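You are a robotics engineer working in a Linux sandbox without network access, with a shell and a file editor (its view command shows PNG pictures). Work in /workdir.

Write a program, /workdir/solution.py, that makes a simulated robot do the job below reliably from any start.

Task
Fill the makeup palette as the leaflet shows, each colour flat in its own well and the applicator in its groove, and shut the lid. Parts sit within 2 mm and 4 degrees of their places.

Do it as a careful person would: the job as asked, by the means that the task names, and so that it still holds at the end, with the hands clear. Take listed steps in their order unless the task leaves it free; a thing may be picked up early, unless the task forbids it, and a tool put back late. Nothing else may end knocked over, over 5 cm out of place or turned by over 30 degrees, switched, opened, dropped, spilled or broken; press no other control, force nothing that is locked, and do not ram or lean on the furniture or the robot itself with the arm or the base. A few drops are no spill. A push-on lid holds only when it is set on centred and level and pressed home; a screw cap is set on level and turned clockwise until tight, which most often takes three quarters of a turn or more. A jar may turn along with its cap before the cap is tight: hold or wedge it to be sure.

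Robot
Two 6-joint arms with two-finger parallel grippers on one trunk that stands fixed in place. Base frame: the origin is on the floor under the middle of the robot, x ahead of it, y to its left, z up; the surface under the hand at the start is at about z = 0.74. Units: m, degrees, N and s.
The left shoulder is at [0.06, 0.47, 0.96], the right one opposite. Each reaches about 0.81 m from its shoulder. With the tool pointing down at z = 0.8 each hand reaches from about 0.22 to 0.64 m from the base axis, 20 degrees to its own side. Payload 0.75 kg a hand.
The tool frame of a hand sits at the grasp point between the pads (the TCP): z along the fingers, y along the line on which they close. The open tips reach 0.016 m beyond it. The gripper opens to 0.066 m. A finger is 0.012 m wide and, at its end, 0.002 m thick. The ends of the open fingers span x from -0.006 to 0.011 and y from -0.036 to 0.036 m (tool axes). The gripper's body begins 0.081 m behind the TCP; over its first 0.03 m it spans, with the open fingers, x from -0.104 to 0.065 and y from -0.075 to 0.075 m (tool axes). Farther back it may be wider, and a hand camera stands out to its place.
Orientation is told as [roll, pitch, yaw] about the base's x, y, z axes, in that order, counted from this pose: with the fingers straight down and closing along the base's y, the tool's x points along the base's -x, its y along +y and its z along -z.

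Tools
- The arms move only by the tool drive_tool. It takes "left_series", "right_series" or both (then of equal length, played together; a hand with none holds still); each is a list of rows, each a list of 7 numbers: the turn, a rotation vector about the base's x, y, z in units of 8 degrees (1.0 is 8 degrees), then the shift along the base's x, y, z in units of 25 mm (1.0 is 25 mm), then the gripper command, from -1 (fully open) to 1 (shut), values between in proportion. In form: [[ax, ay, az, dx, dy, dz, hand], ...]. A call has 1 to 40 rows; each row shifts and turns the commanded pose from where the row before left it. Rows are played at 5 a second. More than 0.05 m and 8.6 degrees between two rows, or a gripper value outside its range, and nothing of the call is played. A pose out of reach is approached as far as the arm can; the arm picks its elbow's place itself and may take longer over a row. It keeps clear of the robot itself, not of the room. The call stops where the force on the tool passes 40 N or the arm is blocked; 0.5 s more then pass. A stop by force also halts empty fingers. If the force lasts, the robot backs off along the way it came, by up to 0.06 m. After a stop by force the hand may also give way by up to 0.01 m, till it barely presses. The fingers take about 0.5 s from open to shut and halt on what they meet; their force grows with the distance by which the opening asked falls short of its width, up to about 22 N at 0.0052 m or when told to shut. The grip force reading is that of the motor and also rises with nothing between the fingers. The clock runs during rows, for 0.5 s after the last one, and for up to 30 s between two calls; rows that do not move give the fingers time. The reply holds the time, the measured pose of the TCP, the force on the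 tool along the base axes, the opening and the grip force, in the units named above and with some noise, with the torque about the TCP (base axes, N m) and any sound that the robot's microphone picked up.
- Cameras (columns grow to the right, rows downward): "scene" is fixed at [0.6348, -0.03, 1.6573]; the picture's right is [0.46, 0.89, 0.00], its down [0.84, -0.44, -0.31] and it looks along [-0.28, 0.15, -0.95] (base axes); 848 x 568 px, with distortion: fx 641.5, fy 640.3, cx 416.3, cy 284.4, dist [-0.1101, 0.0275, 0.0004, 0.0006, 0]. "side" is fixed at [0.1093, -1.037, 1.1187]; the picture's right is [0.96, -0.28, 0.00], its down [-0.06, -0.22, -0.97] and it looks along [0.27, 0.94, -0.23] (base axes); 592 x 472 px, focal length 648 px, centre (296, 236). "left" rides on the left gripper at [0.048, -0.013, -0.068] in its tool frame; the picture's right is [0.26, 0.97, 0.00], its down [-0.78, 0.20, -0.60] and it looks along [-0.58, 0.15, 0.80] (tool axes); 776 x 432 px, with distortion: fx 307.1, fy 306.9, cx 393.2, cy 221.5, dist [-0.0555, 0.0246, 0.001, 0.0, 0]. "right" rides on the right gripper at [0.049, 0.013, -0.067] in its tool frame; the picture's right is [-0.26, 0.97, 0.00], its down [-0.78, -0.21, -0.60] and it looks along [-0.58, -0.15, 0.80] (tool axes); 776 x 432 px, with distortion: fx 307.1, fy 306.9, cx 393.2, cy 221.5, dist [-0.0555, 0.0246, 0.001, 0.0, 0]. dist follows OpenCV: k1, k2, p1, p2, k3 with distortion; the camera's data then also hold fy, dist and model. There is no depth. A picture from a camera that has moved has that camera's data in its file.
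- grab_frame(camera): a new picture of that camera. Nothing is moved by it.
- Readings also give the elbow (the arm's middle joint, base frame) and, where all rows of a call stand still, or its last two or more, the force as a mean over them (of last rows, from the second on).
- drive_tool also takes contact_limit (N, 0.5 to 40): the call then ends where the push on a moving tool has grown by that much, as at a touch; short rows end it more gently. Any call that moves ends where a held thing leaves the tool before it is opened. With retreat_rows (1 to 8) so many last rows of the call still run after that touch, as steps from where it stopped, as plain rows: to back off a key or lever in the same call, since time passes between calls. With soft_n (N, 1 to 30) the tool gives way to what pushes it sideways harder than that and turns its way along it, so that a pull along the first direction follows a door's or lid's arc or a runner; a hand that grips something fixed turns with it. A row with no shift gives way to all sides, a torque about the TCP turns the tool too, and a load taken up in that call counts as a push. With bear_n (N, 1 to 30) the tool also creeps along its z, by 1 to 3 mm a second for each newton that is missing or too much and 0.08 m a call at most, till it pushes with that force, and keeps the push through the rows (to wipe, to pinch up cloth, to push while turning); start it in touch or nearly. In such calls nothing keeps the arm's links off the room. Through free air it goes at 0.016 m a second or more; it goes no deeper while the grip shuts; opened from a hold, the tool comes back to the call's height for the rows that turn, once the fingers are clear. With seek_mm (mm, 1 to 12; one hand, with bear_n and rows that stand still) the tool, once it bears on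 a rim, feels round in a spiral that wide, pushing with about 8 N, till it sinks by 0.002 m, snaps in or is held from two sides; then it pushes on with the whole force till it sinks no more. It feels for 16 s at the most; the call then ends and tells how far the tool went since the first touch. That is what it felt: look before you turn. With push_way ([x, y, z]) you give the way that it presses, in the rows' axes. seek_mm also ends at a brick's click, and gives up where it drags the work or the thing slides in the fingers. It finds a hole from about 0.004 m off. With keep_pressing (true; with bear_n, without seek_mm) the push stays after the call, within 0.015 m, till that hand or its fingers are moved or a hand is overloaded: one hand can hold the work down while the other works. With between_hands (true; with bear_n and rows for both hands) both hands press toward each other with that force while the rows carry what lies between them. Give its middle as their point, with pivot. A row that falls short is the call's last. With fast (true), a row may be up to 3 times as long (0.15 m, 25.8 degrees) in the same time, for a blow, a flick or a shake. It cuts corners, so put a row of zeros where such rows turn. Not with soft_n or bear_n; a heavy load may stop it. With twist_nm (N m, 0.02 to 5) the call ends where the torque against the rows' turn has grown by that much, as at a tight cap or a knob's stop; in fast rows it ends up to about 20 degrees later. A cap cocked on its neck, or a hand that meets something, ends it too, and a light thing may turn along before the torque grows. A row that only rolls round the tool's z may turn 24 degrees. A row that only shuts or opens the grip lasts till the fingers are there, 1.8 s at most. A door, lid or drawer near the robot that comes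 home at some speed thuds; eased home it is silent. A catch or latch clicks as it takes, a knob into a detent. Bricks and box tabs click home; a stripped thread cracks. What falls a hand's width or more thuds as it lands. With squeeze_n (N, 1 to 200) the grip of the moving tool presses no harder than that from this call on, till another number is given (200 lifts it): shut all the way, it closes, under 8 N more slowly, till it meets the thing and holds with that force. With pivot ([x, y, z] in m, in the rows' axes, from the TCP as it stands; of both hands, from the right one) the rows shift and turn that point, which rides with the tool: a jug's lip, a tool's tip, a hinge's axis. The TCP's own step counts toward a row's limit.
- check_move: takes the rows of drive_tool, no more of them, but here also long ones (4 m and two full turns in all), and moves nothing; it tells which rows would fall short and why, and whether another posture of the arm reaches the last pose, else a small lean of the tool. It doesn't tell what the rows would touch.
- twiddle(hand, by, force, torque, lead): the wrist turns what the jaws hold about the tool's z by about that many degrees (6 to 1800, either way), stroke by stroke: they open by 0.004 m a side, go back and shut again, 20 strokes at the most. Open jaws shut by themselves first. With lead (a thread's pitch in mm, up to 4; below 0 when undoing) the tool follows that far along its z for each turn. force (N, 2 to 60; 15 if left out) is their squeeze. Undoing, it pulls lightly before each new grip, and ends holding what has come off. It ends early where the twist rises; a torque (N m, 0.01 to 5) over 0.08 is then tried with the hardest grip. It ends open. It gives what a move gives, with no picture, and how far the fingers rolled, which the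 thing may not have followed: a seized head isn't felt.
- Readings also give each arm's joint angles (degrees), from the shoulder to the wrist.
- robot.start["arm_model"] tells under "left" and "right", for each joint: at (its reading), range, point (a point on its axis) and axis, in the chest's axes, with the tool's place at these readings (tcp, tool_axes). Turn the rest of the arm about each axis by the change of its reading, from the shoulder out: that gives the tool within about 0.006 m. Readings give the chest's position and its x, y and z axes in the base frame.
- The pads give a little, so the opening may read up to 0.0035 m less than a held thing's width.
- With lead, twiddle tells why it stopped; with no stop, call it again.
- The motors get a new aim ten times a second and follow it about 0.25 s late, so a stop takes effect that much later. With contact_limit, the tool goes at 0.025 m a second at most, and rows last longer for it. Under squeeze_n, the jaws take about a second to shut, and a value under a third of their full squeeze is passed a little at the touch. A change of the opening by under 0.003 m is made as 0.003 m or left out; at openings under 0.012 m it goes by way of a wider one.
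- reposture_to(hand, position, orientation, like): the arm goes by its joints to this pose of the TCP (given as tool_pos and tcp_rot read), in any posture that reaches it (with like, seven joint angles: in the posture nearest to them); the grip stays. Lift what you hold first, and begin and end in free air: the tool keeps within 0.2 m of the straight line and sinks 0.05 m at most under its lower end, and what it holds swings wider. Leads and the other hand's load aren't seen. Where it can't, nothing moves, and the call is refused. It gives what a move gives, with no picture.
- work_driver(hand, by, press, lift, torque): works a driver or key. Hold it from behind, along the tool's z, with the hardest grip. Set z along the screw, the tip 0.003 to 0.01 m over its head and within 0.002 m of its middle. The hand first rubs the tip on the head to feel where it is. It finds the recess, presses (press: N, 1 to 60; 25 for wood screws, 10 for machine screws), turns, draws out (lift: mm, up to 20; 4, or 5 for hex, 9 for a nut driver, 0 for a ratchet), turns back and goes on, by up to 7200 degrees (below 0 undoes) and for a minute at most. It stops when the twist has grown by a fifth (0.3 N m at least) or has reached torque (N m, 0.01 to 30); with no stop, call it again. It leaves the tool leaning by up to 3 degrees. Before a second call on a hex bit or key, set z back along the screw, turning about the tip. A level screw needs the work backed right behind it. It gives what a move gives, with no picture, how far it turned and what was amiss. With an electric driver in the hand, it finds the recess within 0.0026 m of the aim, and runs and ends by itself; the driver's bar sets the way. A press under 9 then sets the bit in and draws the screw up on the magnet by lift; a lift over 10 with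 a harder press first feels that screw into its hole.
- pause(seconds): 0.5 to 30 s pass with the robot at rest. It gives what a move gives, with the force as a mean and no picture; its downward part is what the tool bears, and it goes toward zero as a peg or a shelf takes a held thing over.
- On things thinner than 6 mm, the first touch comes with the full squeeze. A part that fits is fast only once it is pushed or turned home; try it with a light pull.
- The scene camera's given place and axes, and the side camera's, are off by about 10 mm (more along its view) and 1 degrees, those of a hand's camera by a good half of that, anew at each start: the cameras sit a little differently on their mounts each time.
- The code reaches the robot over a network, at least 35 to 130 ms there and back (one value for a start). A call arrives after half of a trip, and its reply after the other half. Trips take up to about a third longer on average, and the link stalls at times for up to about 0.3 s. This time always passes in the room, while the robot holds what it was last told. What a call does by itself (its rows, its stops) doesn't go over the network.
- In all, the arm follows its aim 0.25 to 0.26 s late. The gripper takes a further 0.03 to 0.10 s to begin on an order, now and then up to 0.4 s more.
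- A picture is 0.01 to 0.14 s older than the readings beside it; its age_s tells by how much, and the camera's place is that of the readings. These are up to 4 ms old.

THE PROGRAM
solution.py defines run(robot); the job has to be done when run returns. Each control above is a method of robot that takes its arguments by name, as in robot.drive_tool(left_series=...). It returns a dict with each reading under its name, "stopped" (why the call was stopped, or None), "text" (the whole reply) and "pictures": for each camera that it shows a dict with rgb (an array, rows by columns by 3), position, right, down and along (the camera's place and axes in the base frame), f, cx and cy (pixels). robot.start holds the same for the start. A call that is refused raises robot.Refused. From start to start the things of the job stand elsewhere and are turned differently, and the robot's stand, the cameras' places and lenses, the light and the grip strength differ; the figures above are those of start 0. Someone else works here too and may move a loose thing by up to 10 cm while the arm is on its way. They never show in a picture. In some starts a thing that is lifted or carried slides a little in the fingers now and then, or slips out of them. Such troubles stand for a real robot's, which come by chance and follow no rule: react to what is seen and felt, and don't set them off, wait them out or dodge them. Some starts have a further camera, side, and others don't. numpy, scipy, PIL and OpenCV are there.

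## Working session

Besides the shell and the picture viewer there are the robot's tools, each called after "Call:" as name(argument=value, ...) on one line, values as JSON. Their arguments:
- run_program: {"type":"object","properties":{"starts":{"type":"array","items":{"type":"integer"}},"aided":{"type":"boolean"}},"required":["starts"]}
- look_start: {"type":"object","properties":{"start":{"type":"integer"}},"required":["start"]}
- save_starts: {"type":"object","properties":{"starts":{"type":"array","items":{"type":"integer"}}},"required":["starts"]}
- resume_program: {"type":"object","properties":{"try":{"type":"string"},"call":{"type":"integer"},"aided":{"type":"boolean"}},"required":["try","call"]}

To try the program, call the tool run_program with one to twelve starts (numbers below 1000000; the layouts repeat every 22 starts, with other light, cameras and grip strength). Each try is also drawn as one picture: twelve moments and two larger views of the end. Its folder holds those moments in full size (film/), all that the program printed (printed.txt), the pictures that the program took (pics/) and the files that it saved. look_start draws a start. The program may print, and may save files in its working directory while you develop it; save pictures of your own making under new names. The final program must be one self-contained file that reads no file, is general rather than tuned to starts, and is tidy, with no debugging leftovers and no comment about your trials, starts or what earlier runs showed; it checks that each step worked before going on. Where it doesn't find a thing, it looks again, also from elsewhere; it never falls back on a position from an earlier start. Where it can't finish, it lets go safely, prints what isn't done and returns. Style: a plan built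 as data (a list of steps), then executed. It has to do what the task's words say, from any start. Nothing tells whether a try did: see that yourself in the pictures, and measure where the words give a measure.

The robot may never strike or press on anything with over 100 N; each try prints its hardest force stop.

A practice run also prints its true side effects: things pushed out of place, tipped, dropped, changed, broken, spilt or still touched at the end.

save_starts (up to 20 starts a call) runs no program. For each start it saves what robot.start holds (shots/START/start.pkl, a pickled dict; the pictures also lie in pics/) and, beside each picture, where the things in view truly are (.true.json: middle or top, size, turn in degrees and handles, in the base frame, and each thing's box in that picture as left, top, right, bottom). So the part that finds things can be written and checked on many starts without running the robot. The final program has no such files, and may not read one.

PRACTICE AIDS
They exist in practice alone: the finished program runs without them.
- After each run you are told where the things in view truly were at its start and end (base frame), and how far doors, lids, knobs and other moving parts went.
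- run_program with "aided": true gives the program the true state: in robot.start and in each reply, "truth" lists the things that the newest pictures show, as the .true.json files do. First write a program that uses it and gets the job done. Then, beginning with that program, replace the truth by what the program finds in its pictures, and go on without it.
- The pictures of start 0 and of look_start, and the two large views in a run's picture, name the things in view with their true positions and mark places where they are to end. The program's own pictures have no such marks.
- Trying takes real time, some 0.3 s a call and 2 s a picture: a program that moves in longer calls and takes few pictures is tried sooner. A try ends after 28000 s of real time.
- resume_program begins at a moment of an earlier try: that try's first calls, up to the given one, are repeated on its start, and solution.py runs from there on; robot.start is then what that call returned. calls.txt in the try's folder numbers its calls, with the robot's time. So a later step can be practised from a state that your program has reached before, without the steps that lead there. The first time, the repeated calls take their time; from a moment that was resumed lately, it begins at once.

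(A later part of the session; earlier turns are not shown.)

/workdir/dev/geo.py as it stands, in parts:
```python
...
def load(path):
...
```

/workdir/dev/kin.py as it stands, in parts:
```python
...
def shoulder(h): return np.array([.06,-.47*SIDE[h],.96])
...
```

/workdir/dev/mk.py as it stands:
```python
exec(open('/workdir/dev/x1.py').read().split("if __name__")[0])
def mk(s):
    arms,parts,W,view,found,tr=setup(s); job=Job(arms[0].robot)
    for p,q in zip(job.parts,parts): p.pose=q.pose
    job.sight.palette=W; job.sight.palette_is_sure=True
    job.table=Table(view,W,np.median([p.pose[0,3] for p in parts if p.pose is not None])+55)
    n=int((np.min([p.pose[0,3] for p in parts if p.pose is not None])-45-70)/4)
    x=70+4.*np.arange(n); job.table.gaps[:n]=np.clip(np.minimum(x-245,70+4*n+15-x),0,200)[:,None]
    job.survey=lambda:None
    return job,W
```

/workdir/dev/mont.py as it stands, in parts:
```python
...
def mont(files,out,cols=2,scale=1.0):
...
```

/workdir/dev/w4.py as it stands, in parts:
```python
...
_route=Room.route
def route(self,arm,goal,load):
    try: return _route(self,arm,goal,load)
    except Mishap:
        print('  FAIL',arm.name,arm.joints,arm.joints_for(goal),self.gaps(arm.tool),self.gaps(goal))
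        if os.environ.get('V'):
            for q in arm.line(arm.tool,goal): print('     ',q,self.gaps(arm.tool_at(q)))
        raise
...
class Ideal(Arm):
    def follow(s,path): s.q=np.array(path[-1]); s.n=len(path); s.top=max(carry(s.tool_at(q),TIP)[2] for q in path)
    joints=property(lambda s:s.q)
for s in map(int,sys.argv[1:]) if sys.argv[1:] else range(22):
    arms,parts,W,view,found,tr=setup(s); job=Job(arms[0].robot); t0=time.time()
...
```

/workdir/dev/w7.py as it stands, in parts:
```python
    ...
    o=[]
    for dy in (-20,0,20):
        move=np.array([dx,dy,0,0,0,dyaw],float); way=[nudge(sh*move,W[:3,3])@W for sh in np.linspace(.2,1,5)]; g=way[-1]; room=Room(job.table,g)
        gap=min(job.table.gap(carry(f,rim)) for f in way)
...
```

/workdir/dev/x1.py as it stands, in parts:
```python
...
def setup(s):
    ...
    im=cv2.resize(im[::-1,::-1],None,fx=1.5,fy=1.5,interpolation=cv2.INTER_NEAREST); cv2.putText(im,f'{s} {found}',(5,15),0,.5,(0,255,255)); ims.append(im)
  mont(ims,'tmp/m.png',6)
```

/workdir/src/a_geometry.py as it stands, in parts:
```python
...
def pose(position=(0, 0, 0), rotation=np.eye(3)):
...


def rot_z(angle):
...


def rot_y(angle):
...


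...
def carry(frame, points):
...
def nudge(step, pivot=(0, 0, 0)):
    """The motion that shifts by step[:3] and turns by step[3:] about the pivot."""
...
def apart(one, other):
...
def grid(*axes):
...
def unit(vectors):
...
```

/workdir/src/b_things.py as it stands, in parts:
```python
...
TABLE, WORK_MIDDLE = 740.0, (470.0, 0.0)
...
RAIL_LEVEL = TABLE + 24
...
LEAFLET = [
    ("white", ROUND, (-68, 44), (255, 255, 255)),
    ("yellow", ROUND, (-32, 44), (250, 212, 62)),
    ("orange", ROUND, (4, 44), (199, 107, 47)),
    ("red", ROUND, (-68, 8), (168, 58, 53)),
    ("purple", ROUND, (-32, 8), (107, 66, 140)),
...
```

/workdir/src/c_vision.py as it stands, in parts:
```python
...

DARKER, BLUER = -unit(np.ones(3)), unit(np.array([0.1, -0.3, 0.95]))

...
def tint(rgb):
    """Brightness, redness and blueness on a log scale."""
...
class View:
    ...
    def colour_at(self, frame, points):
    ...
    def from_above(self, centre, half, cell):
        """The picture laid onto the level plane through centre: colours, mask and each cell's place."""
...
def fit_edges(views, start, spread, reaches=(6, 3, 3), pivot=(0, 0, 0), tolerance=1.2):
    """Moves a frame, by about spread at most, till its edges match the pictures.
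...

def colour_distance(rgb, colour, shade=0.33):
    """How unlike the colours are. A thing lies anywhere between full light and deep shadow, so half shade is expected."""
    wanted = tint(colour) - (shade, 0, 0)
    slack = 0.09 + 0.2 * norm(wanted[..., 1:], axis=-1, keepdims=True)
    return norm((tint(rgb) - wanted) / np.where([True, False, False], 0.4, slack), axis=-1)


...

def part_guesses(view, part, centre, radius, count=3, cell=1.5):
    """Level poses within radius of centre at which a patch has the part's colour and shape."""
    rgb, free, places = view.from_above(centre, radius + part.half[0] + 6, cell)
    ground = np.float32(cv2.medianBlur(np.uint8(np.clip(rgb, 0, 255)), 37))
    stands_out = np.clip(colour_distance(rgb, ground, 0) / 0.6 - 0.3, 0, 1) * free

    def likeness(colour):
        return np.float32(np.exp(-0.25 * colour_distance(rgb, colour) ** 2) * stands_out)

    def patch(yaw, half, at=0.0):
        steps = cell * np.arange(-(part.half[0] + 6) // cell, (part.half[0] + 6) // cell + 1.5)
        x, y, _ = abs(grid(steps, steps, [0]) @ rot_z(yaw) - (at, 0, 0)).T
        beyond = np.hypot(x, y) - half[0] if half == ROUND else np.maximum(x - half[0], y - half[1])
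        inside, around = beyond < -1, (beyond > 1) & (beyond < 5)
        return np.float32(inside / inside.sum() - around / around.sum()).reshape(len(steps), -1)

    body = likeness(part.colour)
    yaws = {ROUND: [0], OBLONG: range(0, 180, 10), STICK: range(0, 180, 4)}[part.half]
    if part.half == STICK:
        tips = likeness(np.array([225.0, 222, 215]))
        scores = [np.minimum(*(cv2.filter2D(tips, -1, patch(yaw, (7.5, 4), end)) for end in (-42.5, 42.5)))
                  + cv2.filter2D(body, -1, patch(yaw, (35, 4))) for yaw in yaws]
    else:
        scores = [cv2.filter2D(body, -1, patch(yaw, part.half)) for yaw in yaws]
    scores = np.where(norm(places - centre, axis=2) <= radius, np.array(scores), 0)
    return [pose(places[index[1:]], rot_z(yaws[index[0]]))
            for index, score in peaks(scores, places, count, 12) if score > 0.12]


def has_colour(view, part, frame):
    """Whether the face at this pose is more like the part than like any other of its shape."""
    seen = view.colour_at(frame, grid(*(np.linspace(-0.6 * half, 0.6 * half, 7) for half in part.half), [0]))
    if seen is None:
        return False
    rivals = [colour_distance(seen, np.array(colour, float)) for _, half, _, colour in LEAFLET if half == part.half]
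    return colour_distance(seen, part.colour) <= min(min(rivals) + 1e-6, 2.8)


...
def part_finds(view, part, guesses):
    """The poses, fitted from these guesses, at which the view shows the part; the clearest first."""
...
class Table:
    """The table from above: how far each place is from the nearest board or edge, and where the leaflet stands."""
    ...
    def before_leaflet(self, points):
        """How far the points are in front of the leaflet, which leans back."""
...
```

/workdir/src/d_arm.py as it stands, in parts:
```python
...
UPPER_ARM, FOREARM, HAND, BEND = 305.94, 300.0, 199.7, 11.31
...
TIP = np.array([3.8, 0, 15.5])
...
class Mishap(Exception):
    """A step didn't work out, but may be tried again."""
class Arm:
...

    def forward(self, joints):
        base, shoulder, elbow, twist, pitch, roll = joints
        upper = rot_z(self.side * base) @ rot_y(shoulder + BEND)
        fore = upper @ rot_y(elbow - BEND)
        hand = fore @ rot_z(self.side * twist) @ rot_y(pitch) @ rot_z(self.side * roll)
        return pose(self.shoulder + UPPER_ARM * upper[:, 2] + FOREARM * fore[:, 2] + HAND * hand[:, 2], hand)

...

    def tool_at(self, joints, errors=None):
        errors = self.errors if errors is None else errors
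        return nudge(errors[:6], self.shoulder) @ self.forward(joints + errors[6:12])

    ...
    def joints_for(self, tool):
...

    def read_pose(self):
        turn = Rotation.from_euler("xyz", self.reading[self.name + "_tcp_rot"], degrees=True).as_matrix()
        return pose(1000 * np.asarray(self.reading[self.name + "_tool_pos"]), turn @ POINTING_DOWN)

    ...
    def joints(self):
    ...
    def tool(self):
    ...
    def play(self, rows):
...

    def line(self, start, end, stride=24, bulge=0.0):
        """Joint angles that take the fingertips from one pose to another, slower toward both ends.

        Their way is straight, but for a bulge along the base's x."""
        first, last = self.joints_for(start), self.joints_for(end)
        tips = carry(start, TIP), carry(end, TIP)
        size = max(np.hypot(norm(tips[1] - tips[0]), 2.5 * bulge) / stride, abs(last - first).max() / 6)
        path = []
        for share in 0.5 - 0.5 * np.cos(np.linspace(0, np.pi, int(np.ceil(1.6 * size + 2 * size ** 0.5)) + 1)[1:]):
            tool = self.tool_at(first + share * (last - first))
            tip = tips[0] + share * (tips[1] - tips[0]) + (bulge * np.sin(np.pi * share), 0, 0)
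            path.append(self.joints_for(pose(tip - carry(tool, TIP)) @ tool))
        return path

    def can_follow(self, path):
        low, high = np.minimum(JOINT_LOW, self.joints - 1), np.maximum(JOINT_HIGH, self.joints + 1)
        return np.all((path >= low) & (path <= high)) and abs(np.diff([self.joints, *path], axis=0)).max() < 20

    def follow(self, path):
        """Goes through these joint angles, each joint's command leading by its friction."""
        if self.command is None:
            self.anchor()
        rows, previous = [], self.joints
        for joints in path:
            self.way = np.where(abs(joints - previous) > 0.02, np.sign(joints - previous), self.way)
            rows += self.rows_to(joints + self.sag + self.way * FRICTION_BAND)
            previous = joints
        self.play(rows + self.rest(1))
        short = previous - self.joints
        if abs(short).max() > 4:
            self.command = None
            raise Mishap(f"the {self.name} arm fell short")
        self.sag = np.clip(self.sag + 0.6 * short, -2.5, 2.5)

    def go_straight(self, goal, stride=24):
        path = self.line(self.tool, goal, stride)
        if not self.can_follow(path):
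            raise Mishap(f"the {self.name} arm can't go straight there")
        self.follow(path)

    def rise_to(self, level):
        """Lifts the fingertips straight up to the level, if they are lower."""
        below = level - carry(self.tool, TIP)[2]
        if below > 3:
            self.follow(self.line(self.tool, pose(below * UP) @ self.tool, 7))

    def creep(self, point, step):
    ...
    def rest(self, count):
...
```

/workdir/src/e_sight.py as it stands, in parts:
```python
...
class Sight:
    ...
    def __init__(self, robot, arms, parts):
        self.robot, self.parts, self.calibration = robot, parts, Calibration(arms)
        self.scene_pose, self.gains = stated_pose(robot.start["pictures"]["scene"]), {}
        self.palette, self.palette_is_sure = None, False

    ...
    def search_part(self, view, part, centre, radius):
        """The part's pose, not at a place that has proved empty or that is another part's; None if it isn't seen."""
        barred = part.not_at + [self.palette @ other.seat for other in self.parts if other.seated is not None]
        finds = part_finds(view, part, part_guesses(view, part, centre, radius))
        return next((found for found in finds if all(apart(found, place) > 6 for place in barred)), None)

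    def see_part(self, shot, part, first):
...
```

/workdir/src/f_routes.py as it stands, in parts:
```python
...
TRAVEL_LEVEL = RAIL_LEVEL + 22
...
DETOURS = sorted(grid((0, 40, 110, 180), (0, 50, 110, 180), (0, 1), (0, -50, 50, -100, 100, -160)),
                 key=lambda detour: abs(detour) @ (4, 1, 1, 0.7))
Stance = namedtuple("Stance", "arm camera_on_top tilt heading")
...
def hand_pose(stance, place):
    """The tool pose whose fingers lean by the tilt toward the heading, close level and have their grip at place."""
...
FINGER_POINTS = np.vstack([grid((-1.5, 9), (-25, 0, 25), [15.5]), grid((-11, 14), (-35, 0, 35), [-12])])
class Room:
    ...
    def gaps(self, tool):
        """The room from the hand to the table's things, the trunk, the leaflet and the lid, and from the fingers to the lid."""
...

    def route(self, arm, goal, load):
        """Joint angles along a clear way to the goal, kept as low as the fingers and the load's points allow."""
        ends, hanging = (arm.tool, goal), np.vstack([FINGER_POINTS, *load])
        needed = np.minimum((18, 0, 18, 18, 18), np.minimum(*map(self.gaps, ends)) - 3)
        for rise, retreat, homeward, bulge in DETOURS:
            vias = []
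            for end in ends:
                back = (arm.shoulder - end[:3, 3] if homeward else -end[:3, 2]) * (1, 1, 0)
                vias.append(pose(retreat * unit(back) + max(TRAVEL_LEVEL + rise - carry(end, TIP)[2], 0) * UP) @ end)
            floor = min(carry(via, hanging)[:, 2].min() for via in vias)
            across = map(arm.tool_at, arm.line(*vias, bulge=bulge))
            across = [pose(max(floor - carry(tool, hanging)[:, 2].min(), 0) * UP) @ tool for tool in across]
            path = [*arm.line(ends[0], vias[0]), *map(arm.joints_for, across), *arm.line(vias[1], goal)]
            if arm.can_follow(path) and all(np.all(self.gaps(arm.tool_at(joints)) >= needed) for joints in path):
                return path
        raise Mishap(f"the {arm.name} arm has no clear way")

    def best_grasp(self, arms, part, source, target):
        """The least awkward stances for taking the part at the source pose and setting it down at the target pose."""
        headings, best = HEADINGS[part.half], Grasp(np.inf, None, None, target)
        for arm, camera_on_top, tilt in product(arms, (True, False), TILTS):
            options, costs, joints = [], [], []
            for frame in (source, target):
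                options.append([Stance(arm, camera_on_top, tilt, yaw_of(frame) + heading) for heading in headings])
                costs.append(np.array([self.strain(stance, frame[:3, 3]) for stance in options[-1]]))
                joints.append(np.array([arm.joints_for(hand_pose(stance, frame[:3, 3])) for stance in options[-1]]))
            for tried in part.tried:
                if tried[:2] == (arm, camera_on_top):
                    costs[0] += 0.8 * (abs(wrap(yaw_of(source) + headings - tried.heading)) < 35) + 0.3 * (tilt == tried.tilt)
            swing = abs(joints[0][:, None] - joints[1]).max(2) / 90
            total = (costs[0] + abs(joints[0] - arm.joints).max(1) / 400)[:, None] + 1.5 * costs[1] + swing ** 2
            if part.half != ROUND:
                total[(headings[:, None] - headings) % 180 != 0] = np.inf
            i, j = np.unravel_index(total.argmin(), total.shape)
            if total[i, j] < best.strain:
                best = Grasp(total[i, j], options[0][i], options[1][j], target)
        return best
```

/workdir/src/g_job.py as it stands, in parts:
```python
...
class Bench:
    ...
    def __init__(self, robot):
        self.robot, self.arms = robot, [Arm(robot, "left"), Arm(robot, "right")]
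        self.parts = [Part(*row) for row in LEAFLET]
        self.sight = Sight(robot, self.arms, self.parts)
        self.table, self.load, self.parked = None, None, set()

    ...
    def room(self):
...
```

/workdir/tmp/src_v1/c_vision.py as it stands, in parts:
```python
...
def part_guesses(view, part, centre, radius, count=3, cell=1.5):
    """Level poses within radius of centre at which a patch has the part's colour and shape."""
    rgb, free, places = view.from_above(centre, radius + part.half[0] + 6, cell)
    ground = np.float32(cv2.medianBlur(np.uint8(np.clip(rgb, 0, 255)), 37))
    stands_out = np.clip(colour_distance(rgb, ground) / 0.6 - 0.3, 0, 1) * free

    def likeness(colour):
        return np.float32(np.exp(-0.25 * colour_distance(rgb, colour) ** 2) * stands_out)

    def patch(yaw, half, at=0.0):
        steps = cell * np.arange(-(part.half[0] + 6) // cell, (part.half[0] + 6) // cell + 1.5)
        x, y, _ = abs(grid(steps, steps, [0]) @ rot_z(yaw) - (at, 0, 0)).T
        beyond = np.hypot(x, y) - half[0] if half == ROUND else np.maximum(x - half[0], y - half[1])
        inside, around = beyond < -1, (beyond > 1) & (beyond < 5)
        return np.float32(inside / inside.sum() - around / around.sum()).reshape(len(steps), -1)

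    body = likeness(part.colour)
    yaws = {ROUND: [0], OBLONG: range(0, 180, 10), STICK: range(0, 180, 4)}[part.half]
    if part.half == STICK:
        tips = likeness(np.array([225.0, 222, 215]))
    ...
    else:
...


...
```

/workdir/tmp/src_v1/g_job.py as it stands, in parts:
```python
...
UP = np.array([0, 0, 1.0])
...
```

```bash
cd /workdir; cat > dev/y6.py <<'E'
exec(open('/workdir/dev/x1.py').read().split("if __name__")[0])
miss={}; n=0
for s in [*range(24),26,32]:
    arms,parts,W,view,found,tr=setup(s)
    if not found: continue
    for p in parts:
        f=part_finds(view,p,part_guesses(view,p,np.array([*WORK_MIDDLE,RAIL_LEVEL]),400)); n+=1
        if p.pose is None:
            if f: print(s,p.name,'hidden but found',f[0][:2,3])
        elif not f or apart(f[0],p.pose)>8 or len(f)>1: print(s,p.name,[(x-p.pose)[:2,3].round() for x in f])
print(n)
E
python3 dev/y6.py
```

```text
2 white []
2 highlighter []
4 white []
4 highlighter []
5 highlighter []
5 blusher []
7 highlighter []
7 blusher []
8 red []
8 brown [array([-1.,  1.]), array([-285., -463.])]
8 highlighter []
9 highlighter []
10 highlighter []
11 red []
11 highlighter []
15 black [array([-1., -0.]), array([-22., 134.])]
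15 highlighter []
26 white []
26 red []
26 green []
26 highlighter []
32 orange [array([-0.,  0.]), array([  -0., -386.])]
32 purple [array([0., 0.]), array([1., 0.])]
32 blue [array([2., 1.]), array([1., 1.])]
32 brown [array([1., 1.]), array([ 116., -202.])]
32 bronzer []
32 applicator [array([-4., -0.]), array([232.,  38.])]
247
```

```bash
cd /workdir; cat > dev/y7.py <<'E'
exec(open('/workdir/dev/x1.py').read().split("if __name__")[0])
ims=[]
for s,names in ((2,'white highlighter'),(4,'white highlighter'),(5,'highlighter blusher'),(7,'highlighter blusher'),(8,'red highlighter'),(9,'highlighter'),(10,'highlighter'),(11,'red'),(15,'highlighter'),(26,'white red green'),(32,'bronzer')):
    arms,parts,W,view,found,tr=setup(s)
    for p in parts:
        if p.name in names:
            g=part_guesses(view,p,np.array([*WORK_MIDDLE,RAIL_LEVEL]),400,count=8); k=[i for i,x in enumerate(g) if apart(x,p.pose)<6]
            f=fit_edges({view:partial(part_edges,p)},p.pose,(5,5,.1,.1,.1,8),(3,2)); c=view.colour_at(f.pose,grid(*(np.linspace(-.6*h,.6*h,7) for h in p.half),[0]))
            print(s,p.name,'rank',k,len(g),'sup %.2f'%f.support,c,tint(c)-tint(p.colour),'%.1f'%colour_distance(c,p.colour),has_colour(view,p,f.pose),view.gain)
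            im=np.uint8(np.clip(view.from_above(p.pose[:3,3],60,.75)[0][:,:,::-1],0,255)).copy(); cv2.putText(im,f'{s} {p.name}',(3,12),0,.4,(0,255,255)); ims.append(im)
mont(ims,'tmp/m.png',9)
E
python3 dev/y7.py
```

```text
2 white rank [4] 8 sup 1.00 [231.29 238.2  231.46] [-0.08 -0.03 -0.03] 0.8 True [0.97 1.03 1.1 ]
2 highlighter rank [] 8 sup 1.00 [237.77 249.38 216.67] [ 0.   -0.08  0.04] 1.1 True [0.97 1.03 1.1 ]
4 white rank [4] 8 sup 1.00 [233.53 246.   243.19] [-0.06 -0.05 -0.01] 0.9 True [0.92 0.97 1.01]
4 highlighter rank [] 8 sup 1.00 [233.53 246.21 230.75] [ 0.01 -0.09  0.11] 1.4 True [0.92 0.97 1.01]
5 highlighter rank [] 8 sup 0.41 [128.28 127.28 123.2 ] [-0.59 -0.03  0.14] 1.3 True [0.99 0.91 0.93]
5 blusher rank [] 8 sup 0.00 [117.34 115.81 112.66] [-0.55 -0.39 -0.21] 2.5 False [0.99 0.91 0.93]
7 highlighter rank [1] 8 sup 0.55 [220.17 220.16 187.7 ] [-0.11 -0.04  0.02] 0.6 True [0.97 1.05 1.12]
7 blusher rank [0] 8 sup 0.70 [246.29 156.49 190.21] [-0.05  0.03  0.01] 0.7 True [0.97 1.05 1.12]
8 red rank [0] 4 sup 0.61 [110.95  56.22  52.23] [-0.14 -0.36  0.01] 1.4 True [0.86 0.85 0.87]
8 highlighter rank [6] 8 sup 1.00 [212.81 215.14 203.82] [-0.1  -0.05  0.12] 1.2 True [0.86 0.85 0.87]
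9 highlighter rank [6] 8 sup 1.00 [204.43 200.   195.72] [-0.15 -0.02  0.15] 1.3 True [0.8  0.79 0.82]
10 highlighter rank [7] 8 sup 1.00 [205.84 218.51 204.58] [-0.11 -0.1   0.11] 1.3 True [0.81 0.86 0.88]
11 red rank [0] 3 sup 0.37 [76.57 72.76 70.2 ] [-0.09 -0.93  0.05] 3.3 False [0.85 0.85 0.89]
15 highlighter rank [5] 8 sup 0.97 [209.75 209.28 196.71] [-0.13 -0.04  0.11] 1.1 True [0.82 0.82 0.83]
26 white rank [] 8 sup 1.00 [251.38 261.45 253.9 ] [ 0.   -0.04 -0.03] 1.0 True [0.99 1.11 1.24]
26 red rank [] 2 sup 0.47 [84.45 79.11 78.18] [-0.01 -0.92  0.07] 3.3 False [0.99 1.11 1.24]
26 green rank [0] 4 sup 0.76 [ 87.34 165.99  97.14] [0.13 0.09 0.07] 1.2 True [0.99 1.11 1.24]
32 bronzer rank [6] 8 sup 0.88 [165.08 106.47  70.98] [0.01 0.01 0.07] 0.9 True [0.8  0.74 0.74]
```

View /workdir/tmp/m.png

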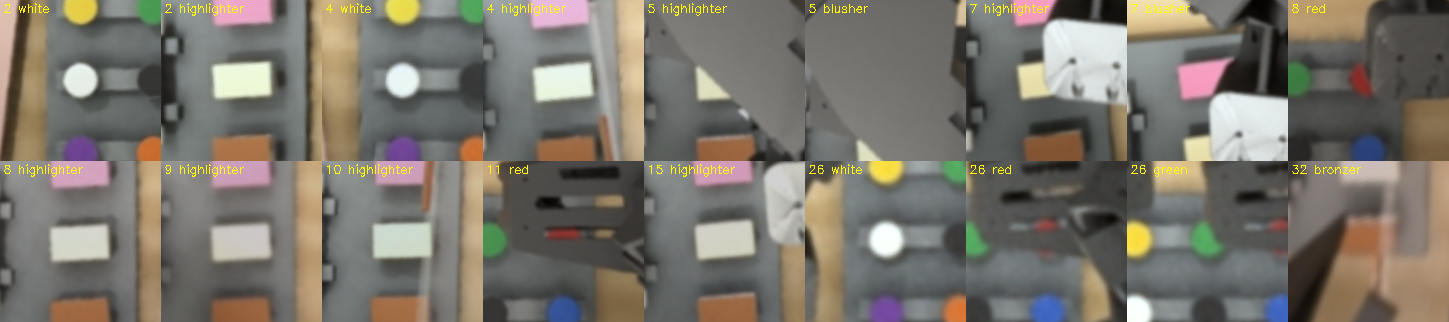

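```bash
cd /workdir; python3 - <<'E'
p='src/c_vision.py'; s=open(p).read()
s=s.replace('''def colour_distance(rgb, colour, shade=0.33):
    """How unlike the colours are. A thing lies anywhere between full light and deep shadow, so half shade is expected."""
''','''def colour_distance(rgb, colour, shade=0.0):
    """How unlike rgb is to the colour as it looks in so much shade."""
''')
s=s.replace("colour_distance(rgb, ground, 0) / 0.6","colour_distance(rgb, ground) / 0.6")
s=s.replace('''    rivals = [colour_distance(seen, np.array(colour, float)) for _, half, _, colour in LEAFLET if half == part.half]
    return colour_distance(seen, part.colour) <= min(min(rivals) + 1e-6, 2.8)''','''    distance, name = min((colour_distance(seen, np.array(colour), HALF_SHADE), name)
                         for name, half, _, colour in LEAFLET if half == part.half)
    return name == part.name and distance < 2.8''')
s=s.replace("DARKER, BLUER =","HALF_SHADE = 0.33\nDARKER, BLUER =")
s=s.replace("def part_guesses(view, part, centre, radius, count=3, cell=1.5):","def part_guesses(view, part, centre, radius, count=5, cell=1.5):")
open(p,'w').write(s)
E
python3 dev/y6.py
```

```text
2 brown [array([-0., -0.]), array([152., -26.]), array([122.,  23.])]
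4 brown [array([0., 1.]), array([ 139., -177.]), array([148., -41.])]
5 highlighter []
5 blusher []
6 brown [array([1., 1.]), array([172., -54.])]
7 highlighter []
7 blusher []
8 red []
8 brown [array([-1.,  1.]), array([ 151., -160.])]
11 red []
26 red []
26 green []
26 black [array([-1.,  1.]), array([-195., -133.])]
32 orange [array([-0.,  0.]), array([  -0., -386.])]
32 purple [array([0., 0.]), array([1., 0.])]
32 blue [array([2., 1.]), array([1., 1.]), array([1., 1.]), array([2., 1.])]
32 brown [array([1., 1.]), array([ 116., -202.])]
247
```

```bash
cd /workdir; grep -v "^ " runs/014_start4/debug.txt | grep "^\[54" | head -5 | cut -c1-200; grep "^  \[54" runs/014_start4/debug.txt | head -5| cut -c1-200; cat > dev/w8.py <<'E'
exec(open('/workdir/dev/mk.py').read())
job,W=mk(4); L=pickle.load(open('runs/014_start4/log.pkl','rb')); S=pickle.load(open('runs/014_start4/states.pkl','rb')); k=max(S); print(k,len(L))
a=job.arms[1]; a.reading=L[-1][2]; print(a.joints,a.tool[:3,3],S[k]['tool'][:3,3]); job.sight.palette=S[k]['palette']; room=job.room
print(room.gaps(a.tool),room.gaps(S[k]['tool']))
goal=hand_pose(Stance(a,False,0,0),np.array([250,a.shoulder[1],980]))
try: print(len(room.route(a,goal,[])))
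except Mishap as e: print(e)
for i in range(540,len(L)): print(i,L[i][0],L[i][2].get('right_joint angles'),L[i][2].get('right_tool_pos'))
E
python3 dev/w8.py
```

```text
[54] grasp white right [ 1. 34. 40.] [  1.  34. -51.] 4.8 [ 545.38 -162.11  756.81]
[541] scene palette 1.0 [-0.    0.01  0.25  0.09 -0.12  0.01]
[541] grasp blusher right [  1.  40. 365.] [  1.  40. -81.] 6.9 [ 415.43 -145.26  756.56]
[548] MISHAP Traceback (most recent call last):
[549] grasp bronzer right [ 1. 26. 95.] [   1.   26. -171.] 1.3 [ 410.07 -109.66  756.62]
  [541] palette fit 1.0 151
  [545] part blusher 1.0 found [-0.53 -0.34  0.54] lean 0.0 residual [-0.05  0.05  0.53 -0.28  0.15 -0.01] z 764.0
  [547] part blusher 1.0 found [ 0.17  0.18 -0.02] lean 0.1 residual [ 0.09  0.09 -0.05 -0.33  0.33 -0.07] z 764.0
  [548] sink [ 1.12  2.21 -8.8 ] [ 0.24  0.62  0.47 -0.43  0.11  0.1 ]
547 550
[  34.68   15.95  141.94 -123.     21.18  -28.78] [ 390.1 -315.2  796.3] [ 394.48 -315.94  782.16]
[  54.47   43.69 1606.56   10.03   28.45] [  36.35   46.33 1597.36    9.07   34.35]
the right arm has no clear way
540 drive_tool [0.2, -30.7, 0.0, 130.6, 2.0, 77.6, 0.3] [0.2626, -0.4627, 0.9972]
541 grab_frame None None
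542 drive_tool [36.3, -10.9, 0.0, 140.8, -53.2, 31.2, -75.6] [0.3694, -0.3456, 0.9158]
543 drive_tool [34.2, 15.1, 0.0, 141.4, -118.7, 19.6, -34.0] [0.3906, -0.316, 0.7994]
544 drive_tool [34.2, 15.1, 0.0, 141.3, -119.4, 19.6, -33.8] [0.3913, -0.3154, 0.7998]
545 grab_frame None None
546 drive_tool [34.7, 19.8, 0.0, 141.7, -129.2, 23.3, -22.8] [0.3897, -0.3161, 0.7793]
547 grab_frame None None
548 drive_tool [34.7, 19.9, 0.0, 141.8, -129.9, 23.4, -21.8] [0.3895, -0.316, 0.7791]
549 drive_tool [34.7, 16.0, 0.0, 141.9, -123.0, 21.3, -28.8] [0.3901, -0.3152, 0.7963]
```

```bash
cd /workdir; python3 - <<'E'
p='src/d_arm.py'; s=open(p).read()
a=s.index('    def forward('); b=s.index('    def tool_at(')
s=s[:a]+'''    def wrist_turn(self, joints):
        twist, pitch, roll = joints[3:]
        return rot_z(self.side * twist) @ rot_y(pitch) @ rot_z(self.side * roll)

    def forward(self, joints):
        base, shoulder, elbow = joints[:3]
        upper = rot_z(self.side * base) @ rot_y(shoulder + BEND)
        fore = upper @ rot_y(elbow - BEND)
        hand = fore @ self.wrist_turn(joints)
        return pose(self.shoulder + UPPER_ARM * upper[:, 2] + FOREARM * fore[:, 2] + HAND * hand[:, 2], hand)

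    def upper_joints(self, point, place):
        """The three upper joints that bring a point, given from the elbow in the forearm's axes, to the place."""
        x, y, z = place - self.shoulder
        out, lower = np.sqrt(max(x * x + y * y - point[1] ** 2, 1)), np.hypot(point[0], point[2])
        span = np.clip(np.hypot(out, z), abs(UPPER_ARM - lower) + 1, UPPER_ARM + lower - 0.01)
        base = np.arctan2(y, x) - np.arctan2(point[1], out)
        shoulder = np.arctan2(out, z) - np.arccos((UPPER_ARM ** 2 + span ** 2 - lower ** 2) / (2 * UPPER_ARM * span))
        elbow = np.arccos((span ** 2 - UPPER_ARM ** 2 - lower ** 2) / (2 * UPPER_ARM * lower)) - np.arctan2(point[0], point[2])
        return np.degrees([self.side * base, shoulder, elbow]) + (0, -BEND, BEND)

    def inverse(self, tool):
        base, shoulder, elbow = self.upper_joints(FOREARM * UP, tool[:3, 3] - HAND * tool[:3, 2])
        hand = (rot_z(self.side * base) @ rot_y(shoulder + elbow)).T @ tool[:3, :3]
        twist, pitch, roll = np.degrees([np.arctan2(hand[1, 2], hand[0, 2]), np.arccos(np.clip(hand[2, 2], -1, 1)),
                                         np.arctan2(hand[2, 1], -hand[2, 0])])
        return np.array([base, shoulder, elbow, self.side * twist, pitch, self.side * roll])

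'''+s[b:]
s=s.replace('''    def read_pose(self):''','''    def tip_at(self, joints):
        return carry(self.tool_at(joints), TIP)

    def moved_to(self, joints, place):
        """The same wrist angles, with the upper joints turned so that the fingertips come to the place."""
        tip = FOREARM * UP + self.wrist_turn(joints + self.errors[6:12]) @ (TIP + HAND * UP)
        upper = self.upper_joints(tip, carry(inv(nudge(self.errors[:6], self.shoulder)), place))
        return np.r_[upper - self.errors[6:9], joints[3:]]

    def raised(self, joints, level, shift=(0, 0, 0)):
        """The joints that shift the fingertips and lift them to the level, if they are lower."""
        return self.moved_to(joints, np.maximum(self.tip_at(joints) + shift, (-np.inf, -np.inf, level)))

    def read_pose(self):''')
a=s.index('    def line('); b=s.index('    def can_follow(')
s=s[:a]+'''    def line(self, first, last, stride=24, bulge=0.0):
        """Joint angles that lead from the first to the last, slower toward both ends.

        The fingertips go straight, but for a bulge along the base's x."""
        start, way = self.tip_at(first), self.tip_at(last) - self.tip_at(first)
        size = max(np.hypot(norm(way), 2.5 * bulge) / stride, abs(last - first).max() / 6)
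        shares = 0.5 - 0.5 * np.cos(np.linspace(0, np.pi, int(1.6 * size + 2 * size ** 0.5 + 1.9))[1:])
        return [self.moved_to(first + share * (last - first), start + share * way + (bulge * np.sin(np.pi * share), 0, 0))
                for share in shares]

'''+s[b:]
s=s.replace('''        path = self.line(self.tool, goal, stride)
''','''        path = self.line(self.joints, self.joints_for(goal), stride)
''')
s=s.replace('''        below = level - carry(self.tool, TIP)[2]
        if below > 3:
            self.follow(self.line(self.tool, pose(below * UP) @ self.tool, 7))
''','''        if self.tip_at(self.joints)[2] < level - 3:
            self.follow(self.line(self.joints, self.raised(self.joints, level), 7))
''')
s=s.replace('''        return np.all((path >= low) & (path <= high)) and abs(np.diff([self.joints, *path], axis=0)).max() < 20''','''        return all(np.all((low <= joints) & (joints <= high)) for joints in path)''')
s=s.replace('''        self.play(rows + self.rest(1))
        short''','''        self.play(rows + self.rest(1))
        short''')
open(p,'w').write(s)

p='src/f_routes.py'; s=open(p).read()
a=s.index('    def route('); b=s.index('    def best_grasp(')
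s=s[:a]+'''    def route(self, arm, goal, load):
        """Joint angles along a clear way to the goal, kept as low as the fingers and the load's points allow."""
        ends, hanging = (arm.joints, arm.joints_for(goal)), np.vstack([FINGER_POINTS, *load])
        needed = np.minimum((18, 0, 18, 18, 18), np.minimum(self.gaps(arm.tool), self.gaps(goal)) - 3)

        def lowest(joints):
            return carry(arm.tool_at(joints), hanging)[:, 2].min()

        for rise, retreat, homeward, bulge in DETOURS:
            backs = [(arm.shoulder - tool[:3, 3] if homeward else -tool[:3, 2]) * (1, 1, 0) for tool in (arm.tool, goal)]
            vias = [arm.raised(end, TRAVEL_LEVEL + rise, retreat * unit(back)) for end, back in zip(ends, backs)]
            floor = min(map(lowest, vias))
            across = [arm.raised(joints, 0, max(floor - lowest(joints), 0) * UP) for joints in arm.line(*vias, bulge=bulge)]
            path = arm.line(ends[0], vias[0]) + across + arm.line(vias[1], ends[1])
            if arm.can_follow(path) and all(np.all(self.gaps(arm.tool_at(joints)) >= needed) for joints in path):
                return path
        raise Mishap(f"the {arm.name} arm has no clear way")

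'''+s[b:]
open(p,'w').write(s)

# the table belongs to what has been seen
p='src/e_sight.py'; s=open(p).read()
s=s.replace("self.palette, self.palette_is_sure = None, False","self.table, self.palette, self.palette_is_sure = None, None, False")
s=s.replace('''        """The part's pose, not at a place that has proved empty or that is another part's; None if it isn't seen."""
        barred = part.not_at + [self.palette @ other.seat for other in self.parts if other.seated is not None]
        finds = part_finds(view, part, part_guesses(view, part, centre, radius))
        return next((found for found in finds if all(apart(found, place) > 6 for place in barred)), None)
''','''        """The part's pose, or None: not at a place that has proved empty, in another's well or on the leaflet."""
        barred = part.not_at + [self.palette @ other.seat for other in self.parts if other.seated is not None]
        for found in part_finds(view, part, part_guesses(view, part, centre, radius)):
            on_leaflet = self.table is not None and self.table.before_leaflet(found[None, :3, 3]) < 0
            if not on_leaflet and all(apart(found, place) > 6 for place in barred):
                return found
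        return None
''')
open(p,'w').write(s)
p='src/g_job.py'; s=open(p).read()
s=s.replace("self.table, self.load, self.parked = None, None, set()","self.load, self.parked = None, set()")
s=s.replace("self.table","self.sight.table")
s=s.replace('''        self.sight.table = Table(view, self.sight.palette, self.sight.table.last_row if self.sight.table else np.median(rows) + 55)
''','''        last_row = self.sight.table.last_row if self.sight.table else np.median(rows) + 55
        self.sight.table = Table(view, self.sight.palette, last_row)
''')
open(p,'w').write(s)
for f in ('dev/w4.py','dev/mk.py','dev/w7.py'):
    s=open(f).read().replace('job.table','job.sight.table').replace("arm.line(arm.tool,goal)","arm.line(arm.joints,arm.joints_for(goal))").replace("def follow(s,path): s.q=","def follow(s,path):\n        s.n=len(path); s.top=0\n        if path: s.q="); open(f,'w').write(s)
E
python3 dev/w8.py | head -4;  export OMP_NUM_THREADS=1 OPENBLAS_NUM_THREADS=1; (python3 dev/w4.py 0 1 2 3 4 5 6 7 8 9 10 > tmp/a.txt 2>&1 &  python3 dev/w4.py 11 12 13 14 16 17 18 19 20 21 > tmp/b.txt 2>&1; wait); cat tmp/a.txt tmp/b.txt | sed 's/ -.*|//' | cut -c1-230
```

```text
547 550
[  34.68   15.95  141.94 -123.     21.18  -28.78] [ 390.1 -315.2  796.3] [ 394.48 -315.94  782.16]
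[  54.47   43.69 1606.56   10.03   28.45] [  36.35   46.33 1597.36    9.07   34.35]
the right arm has no clear way
0 l0 l0 l0 l0 l0 l0 l0 l0 l0 r0 r0 r0 r6 HOOK right (False, 60, 90) 70 n=0.18 8
1 r0 r0 (l0 390,40) r0 l0 l0 (l0 370,-40) r0 l0 l0 l0 r0 r0 r0 r4 HOOK left (False, 70, 300) -70 n=0.46 29
2 l0 l0 l0 l0 l0 l0 l0 l0 l0 r0 r0 r0 r7 HOOK right (True, 50, 90) 70 n=0.17 8
3 l0 r0 (l0 370,60) r0 l0 l0 l0 l0 l0 l0 r0 r0 r0 r5 HOOK right (True, 50, 75) 70 n=0.37 15
4 r0 r0 r1 r0 r0 r0 r0 l0 r0 (r3 310,-140) r0 r50 r110 r2 HOOK right (True, 20, 105) 0 n=0.05 21
5 l0 l0 l0 l0 l0 l0 l0 l0 l0 r0 r0 r0 r5 HOOK left (False, 70, 300) -70 n=0.63 8
6 r0 r0 (l0 330,-100) r0 l0 l0 l0 l0 l0 l0 r0 r0 r0 r6 HOOK right (True, 30, 75) 0 n=0.40 17
7 r0 r0 (l0 370,0) r0 l0 l0 l0 l0 l0 l0 r0 r0 r1 r6 HOOK right (True, 40, 75) 70 n=0.38 15
8 l0 l0 l0 l0 l0 l0 l0 l0 l0 r0 r0 r0 r5 HOOK right (False, 70, 75) 70 n=0.25 8
9 l0 l0 l0 l0 l0 l0 l0 l0 l0 r0 r0 r0 r4 HOOK right (True, 60, 75) 70 n=0.44 8
10 r0 l0 l0 l0 l0 l0 l0 l0 l0 (r110 310,40) l0 r118 r189 r180 HOOK right (True, 20, 90) 0 n=0.05 36
11 l0 l0 l0 l0 l0 l0 l0 l0 l0 r0 r0 r0 r5 HOOK right (True, 60, 75) 70 n=0.32 7
12 l0 l0 l0 l0 l0 l0 l0 l0 l0 r0 r0 r0 r6 HOOK left (True, 30, 300) -35 n=0.56 7
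13 l0 l0 l0 l0 l0 l0 l0 l0 l0 r0 r0 r0 r6 HOOK right (True, 40, 75) 70 n=0.39 8
14 l0 l0 l0 l0 l0 l0 l0 l0 l0 r0 r0 r0 r5 HOOK right (True, 60, 75) 70 n=0.35 7
16 r0 r0 (l0 330,-100) r0 l0 l0 l0 l0 l0 l0 r0 r0 r0 r3 HOOK left (True, 60, 300) -70 n=0.63 17
17 r0 r0 l0 l0 l0 l0 l0 l0 l0 r0 r0 r0 r0 HOOK right (True, 30, 90) 0 n=0.23 8
18 r0 r0 r1 r0 r0 (l0 330,-20) r0 r0 l0 r0 r0 r0 r0 r3 HOOK right (False, 80, 75) 70 n=0.33 20
19 l0 l0 l0 l0 l0 l0 l0 l0 l0 r0 r0 r0 r36 HOOK left (True, 30, 300) -70 n=0.53 8
20 r0 r0 (l0 370,0) r0 l0 l0 (l0 370,20) r0 l0 l0 l0 r0 r0 r0 r0 HOOK right (True, 30, 60) 35 n=0.56 24
21 l0 l0 l0 l0 l0 l0 l0 l0 l0 r0 r0 r0 r5 HOOK right (True, 30, 90) 70 n=0.31 8
```

```bash
cd /workdir; cat >> dev/w8.py <<'E'
print(room.gaps(goal),a.joints_for(goal))
for q in a.line(a.joints,a.joints_for(goal))[::3]: print(q,room.gaps(a.tool_at(q)))
for rise,ret in ((0,50),(40,0),(110,0),(40,50)):
  for back in ((a.shoulder-a.tool[:3,3]),-a.tool[:3,2],np.array([0,-1,0])):
    v=a.raised(a.joints,TRAVEL_LEVEL+rise,ret*unit(back*(1,1,0))); print(rise,ret,np.min([room.gaps(a.tool_at(q)) for q in [a.joints]+a.line(a.joints,v)],0),np.min([room.gaps(a.tool_at(q)) for q in a.line(v,a.joints_for(goal))],0),v)
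E
python3 dev/w8.py | tail -n +15
```

```text
[ 286.5    65.1  1737.45  233.3   236.59] [  0.   -29.76 130.33   0.    79.43   0.  ]
[  34.73   15.88  142.   -122.83   21.26  -28.74] [  54.6    43.47 1606.92   10.16   28.55]
[  35.47   14.92  142.85 -120.27   22.47  -28.14] [  56.57   40.43 1612.23   12.14   30.08]
[  37.13   12.87  144.52 -114.76   25.08  -26.86] [  61.     31.35 1620.73   16.58   33.98]
[  39.69    9.84  146.57 -106.58   28.96  -24.94] [  68.16   13.1  1631.81   23.85   40.94]
[ 42.92   5.96 148.43 -96.15  33.9  -22.5 ] [  78.96   -6.01 1646.34   42.27   51.37]
[ 46.16   1.26 149.47 -83.97  39.67 -19.65] [  95.41  -20.96 1663.87   64.99   67.66]
[ 48.21  -4.28 149.14 -70.67  45.97 -16.54] [ 114.18  -26.06 1683.82   78.46   83.82]
[ 47.55 -10.45 147.06 -56.9   52.48 -13.32] [ 137.47  -15.67 1704.59  100.74  111.93]
[ 43.09 -16.46 143.4  -43.37  58.89 -10.15] [ 167.64   -6.99 1725.26  131.72  148.04]
[ 35.01 -21.33 139.04 -30.75  64.87  -7.2 ] [ 201.53   10.66 1740.99  150.86  181.57]
[ 24.8  -24.79 135.18 -19.67  70.12  -4.6 ] [ 233.31   31.55 1728.65  178.65  197.11]
[ 14.5  -27.15 132.51 -10.69  74.37  -2.5 ] [ 258.6    47.4  1725.44  203.02  212.75]
[  6.06 -28.72 131.04  -4.25  77.42  -0.99] [ 275.58   58.6  1730.29  219.83  226.66]
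[  1.   -29.59 130.42  -0.69  79.11  -0.16] [ 284.74   64.1  1736.07  231.    235.2 ]
0 50 [  54.47    1.07 1606.56   10.03   28.45] [  60.67  -55.55 1651.51   49.7    67.66] [  36.16   10.56  150.47 -123.     21.18  -28.78]
0 50 [  54.47   -3.77 1606.56   10.03   28.45] [  60.58  -60.58 1654.82   47.58   63.16] [  39.03   10.92  149.92 -123.     21.18  -28.78]
0 50 [  54.47   43.69 1606.56   10.03   28.45] [  57.63  -18.54 1606.95   29.03   73.29] [  27.9    14.04  145.   -123.     21.18  -28.78]
40 0 [  54.47   35.96 1606.56   10.03   15.68] [  80.27  -34.29 1618.68   18.9    15.84] [  34.68    7.91  144.78 -123.     21.18  -28.78]
40 0 [  54.47   35.96 1606.56   10.03   15.68] [  80.27  -34.29 1618.68   18.9    15.84] [  34.68    7.91  144.78 -123.     21.18  -28.78]
40 0 [  54.47   35.96 1606.56   10.03   15.68] [  80.27  -34.29 1618.68   18.9    15.84] [  34.68    7.91  144.78 -123.     21.18  -28.78]
110 0 [  54.47   14.   1606.56   10.03   11.25] [ 122.86  -48.21 1639.24   68.87   16.  ] [  34.68   -5.67  148.16 -123.     21.18  -28.78]
110 0 [  54.47   14.   1606.56   10.03   11.25] [ 122.86  -48.21 1639.24   68.87   16.  ] [  34.68   -5.67  148.16 -123.     21.18  -28.78]
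110 0 [  54.47   14.   1606.56   10.03   11.25] [ 122.86  -48.21 1639.24   68.87   16.  ] [  34.68   -5.67  148.16 -123.     21.18  -28.78]
40 50 [  54.47   -4.41 1606.56   10.03   28.45] [  86.04  -65.02 1663.3    63.04   62.16] [  36.16    1.13  153.72 -123.     21.18  -28.78]
40 50 [  54.47   -9.45 1606.56   10.03   28.35] [  85.71  -69.57 1666.59   67.86   54.6 ] [  39.03    1.59  153.14 -123.     21.18  -28.78]
40 50 [  54.47   36.81 1606.56   10.03   28.45] [  82.5   -28.06 1619.65   36.94   58.9 ] [  27.9     5.56  147.96 -123.     21.18  -28.78]
```

View /workdir/shots/0/pics/000_side.png

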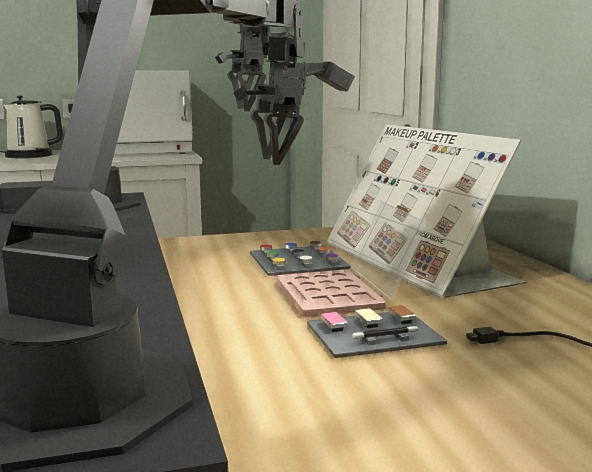

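```bash
cd /workdir; grep -l check_move runs/*/solution.py; ls runs; grep -h "TEXT" runs/014_start15/debug.txt | cut -c1-400 | head -5
```

```text
runs/006_start0/solution.py
runs/013_start0/solution.py
runs/013_start8/solution.py
003_start4
004_start0
005_start0
006_start0
007_start0
007_start12
007_start21
008_start0
009_start0
010_start0
011_start0
012_start0
012_start2
013_start0
013_start8
014_start0
014_start1
014_start15
014_start4
```

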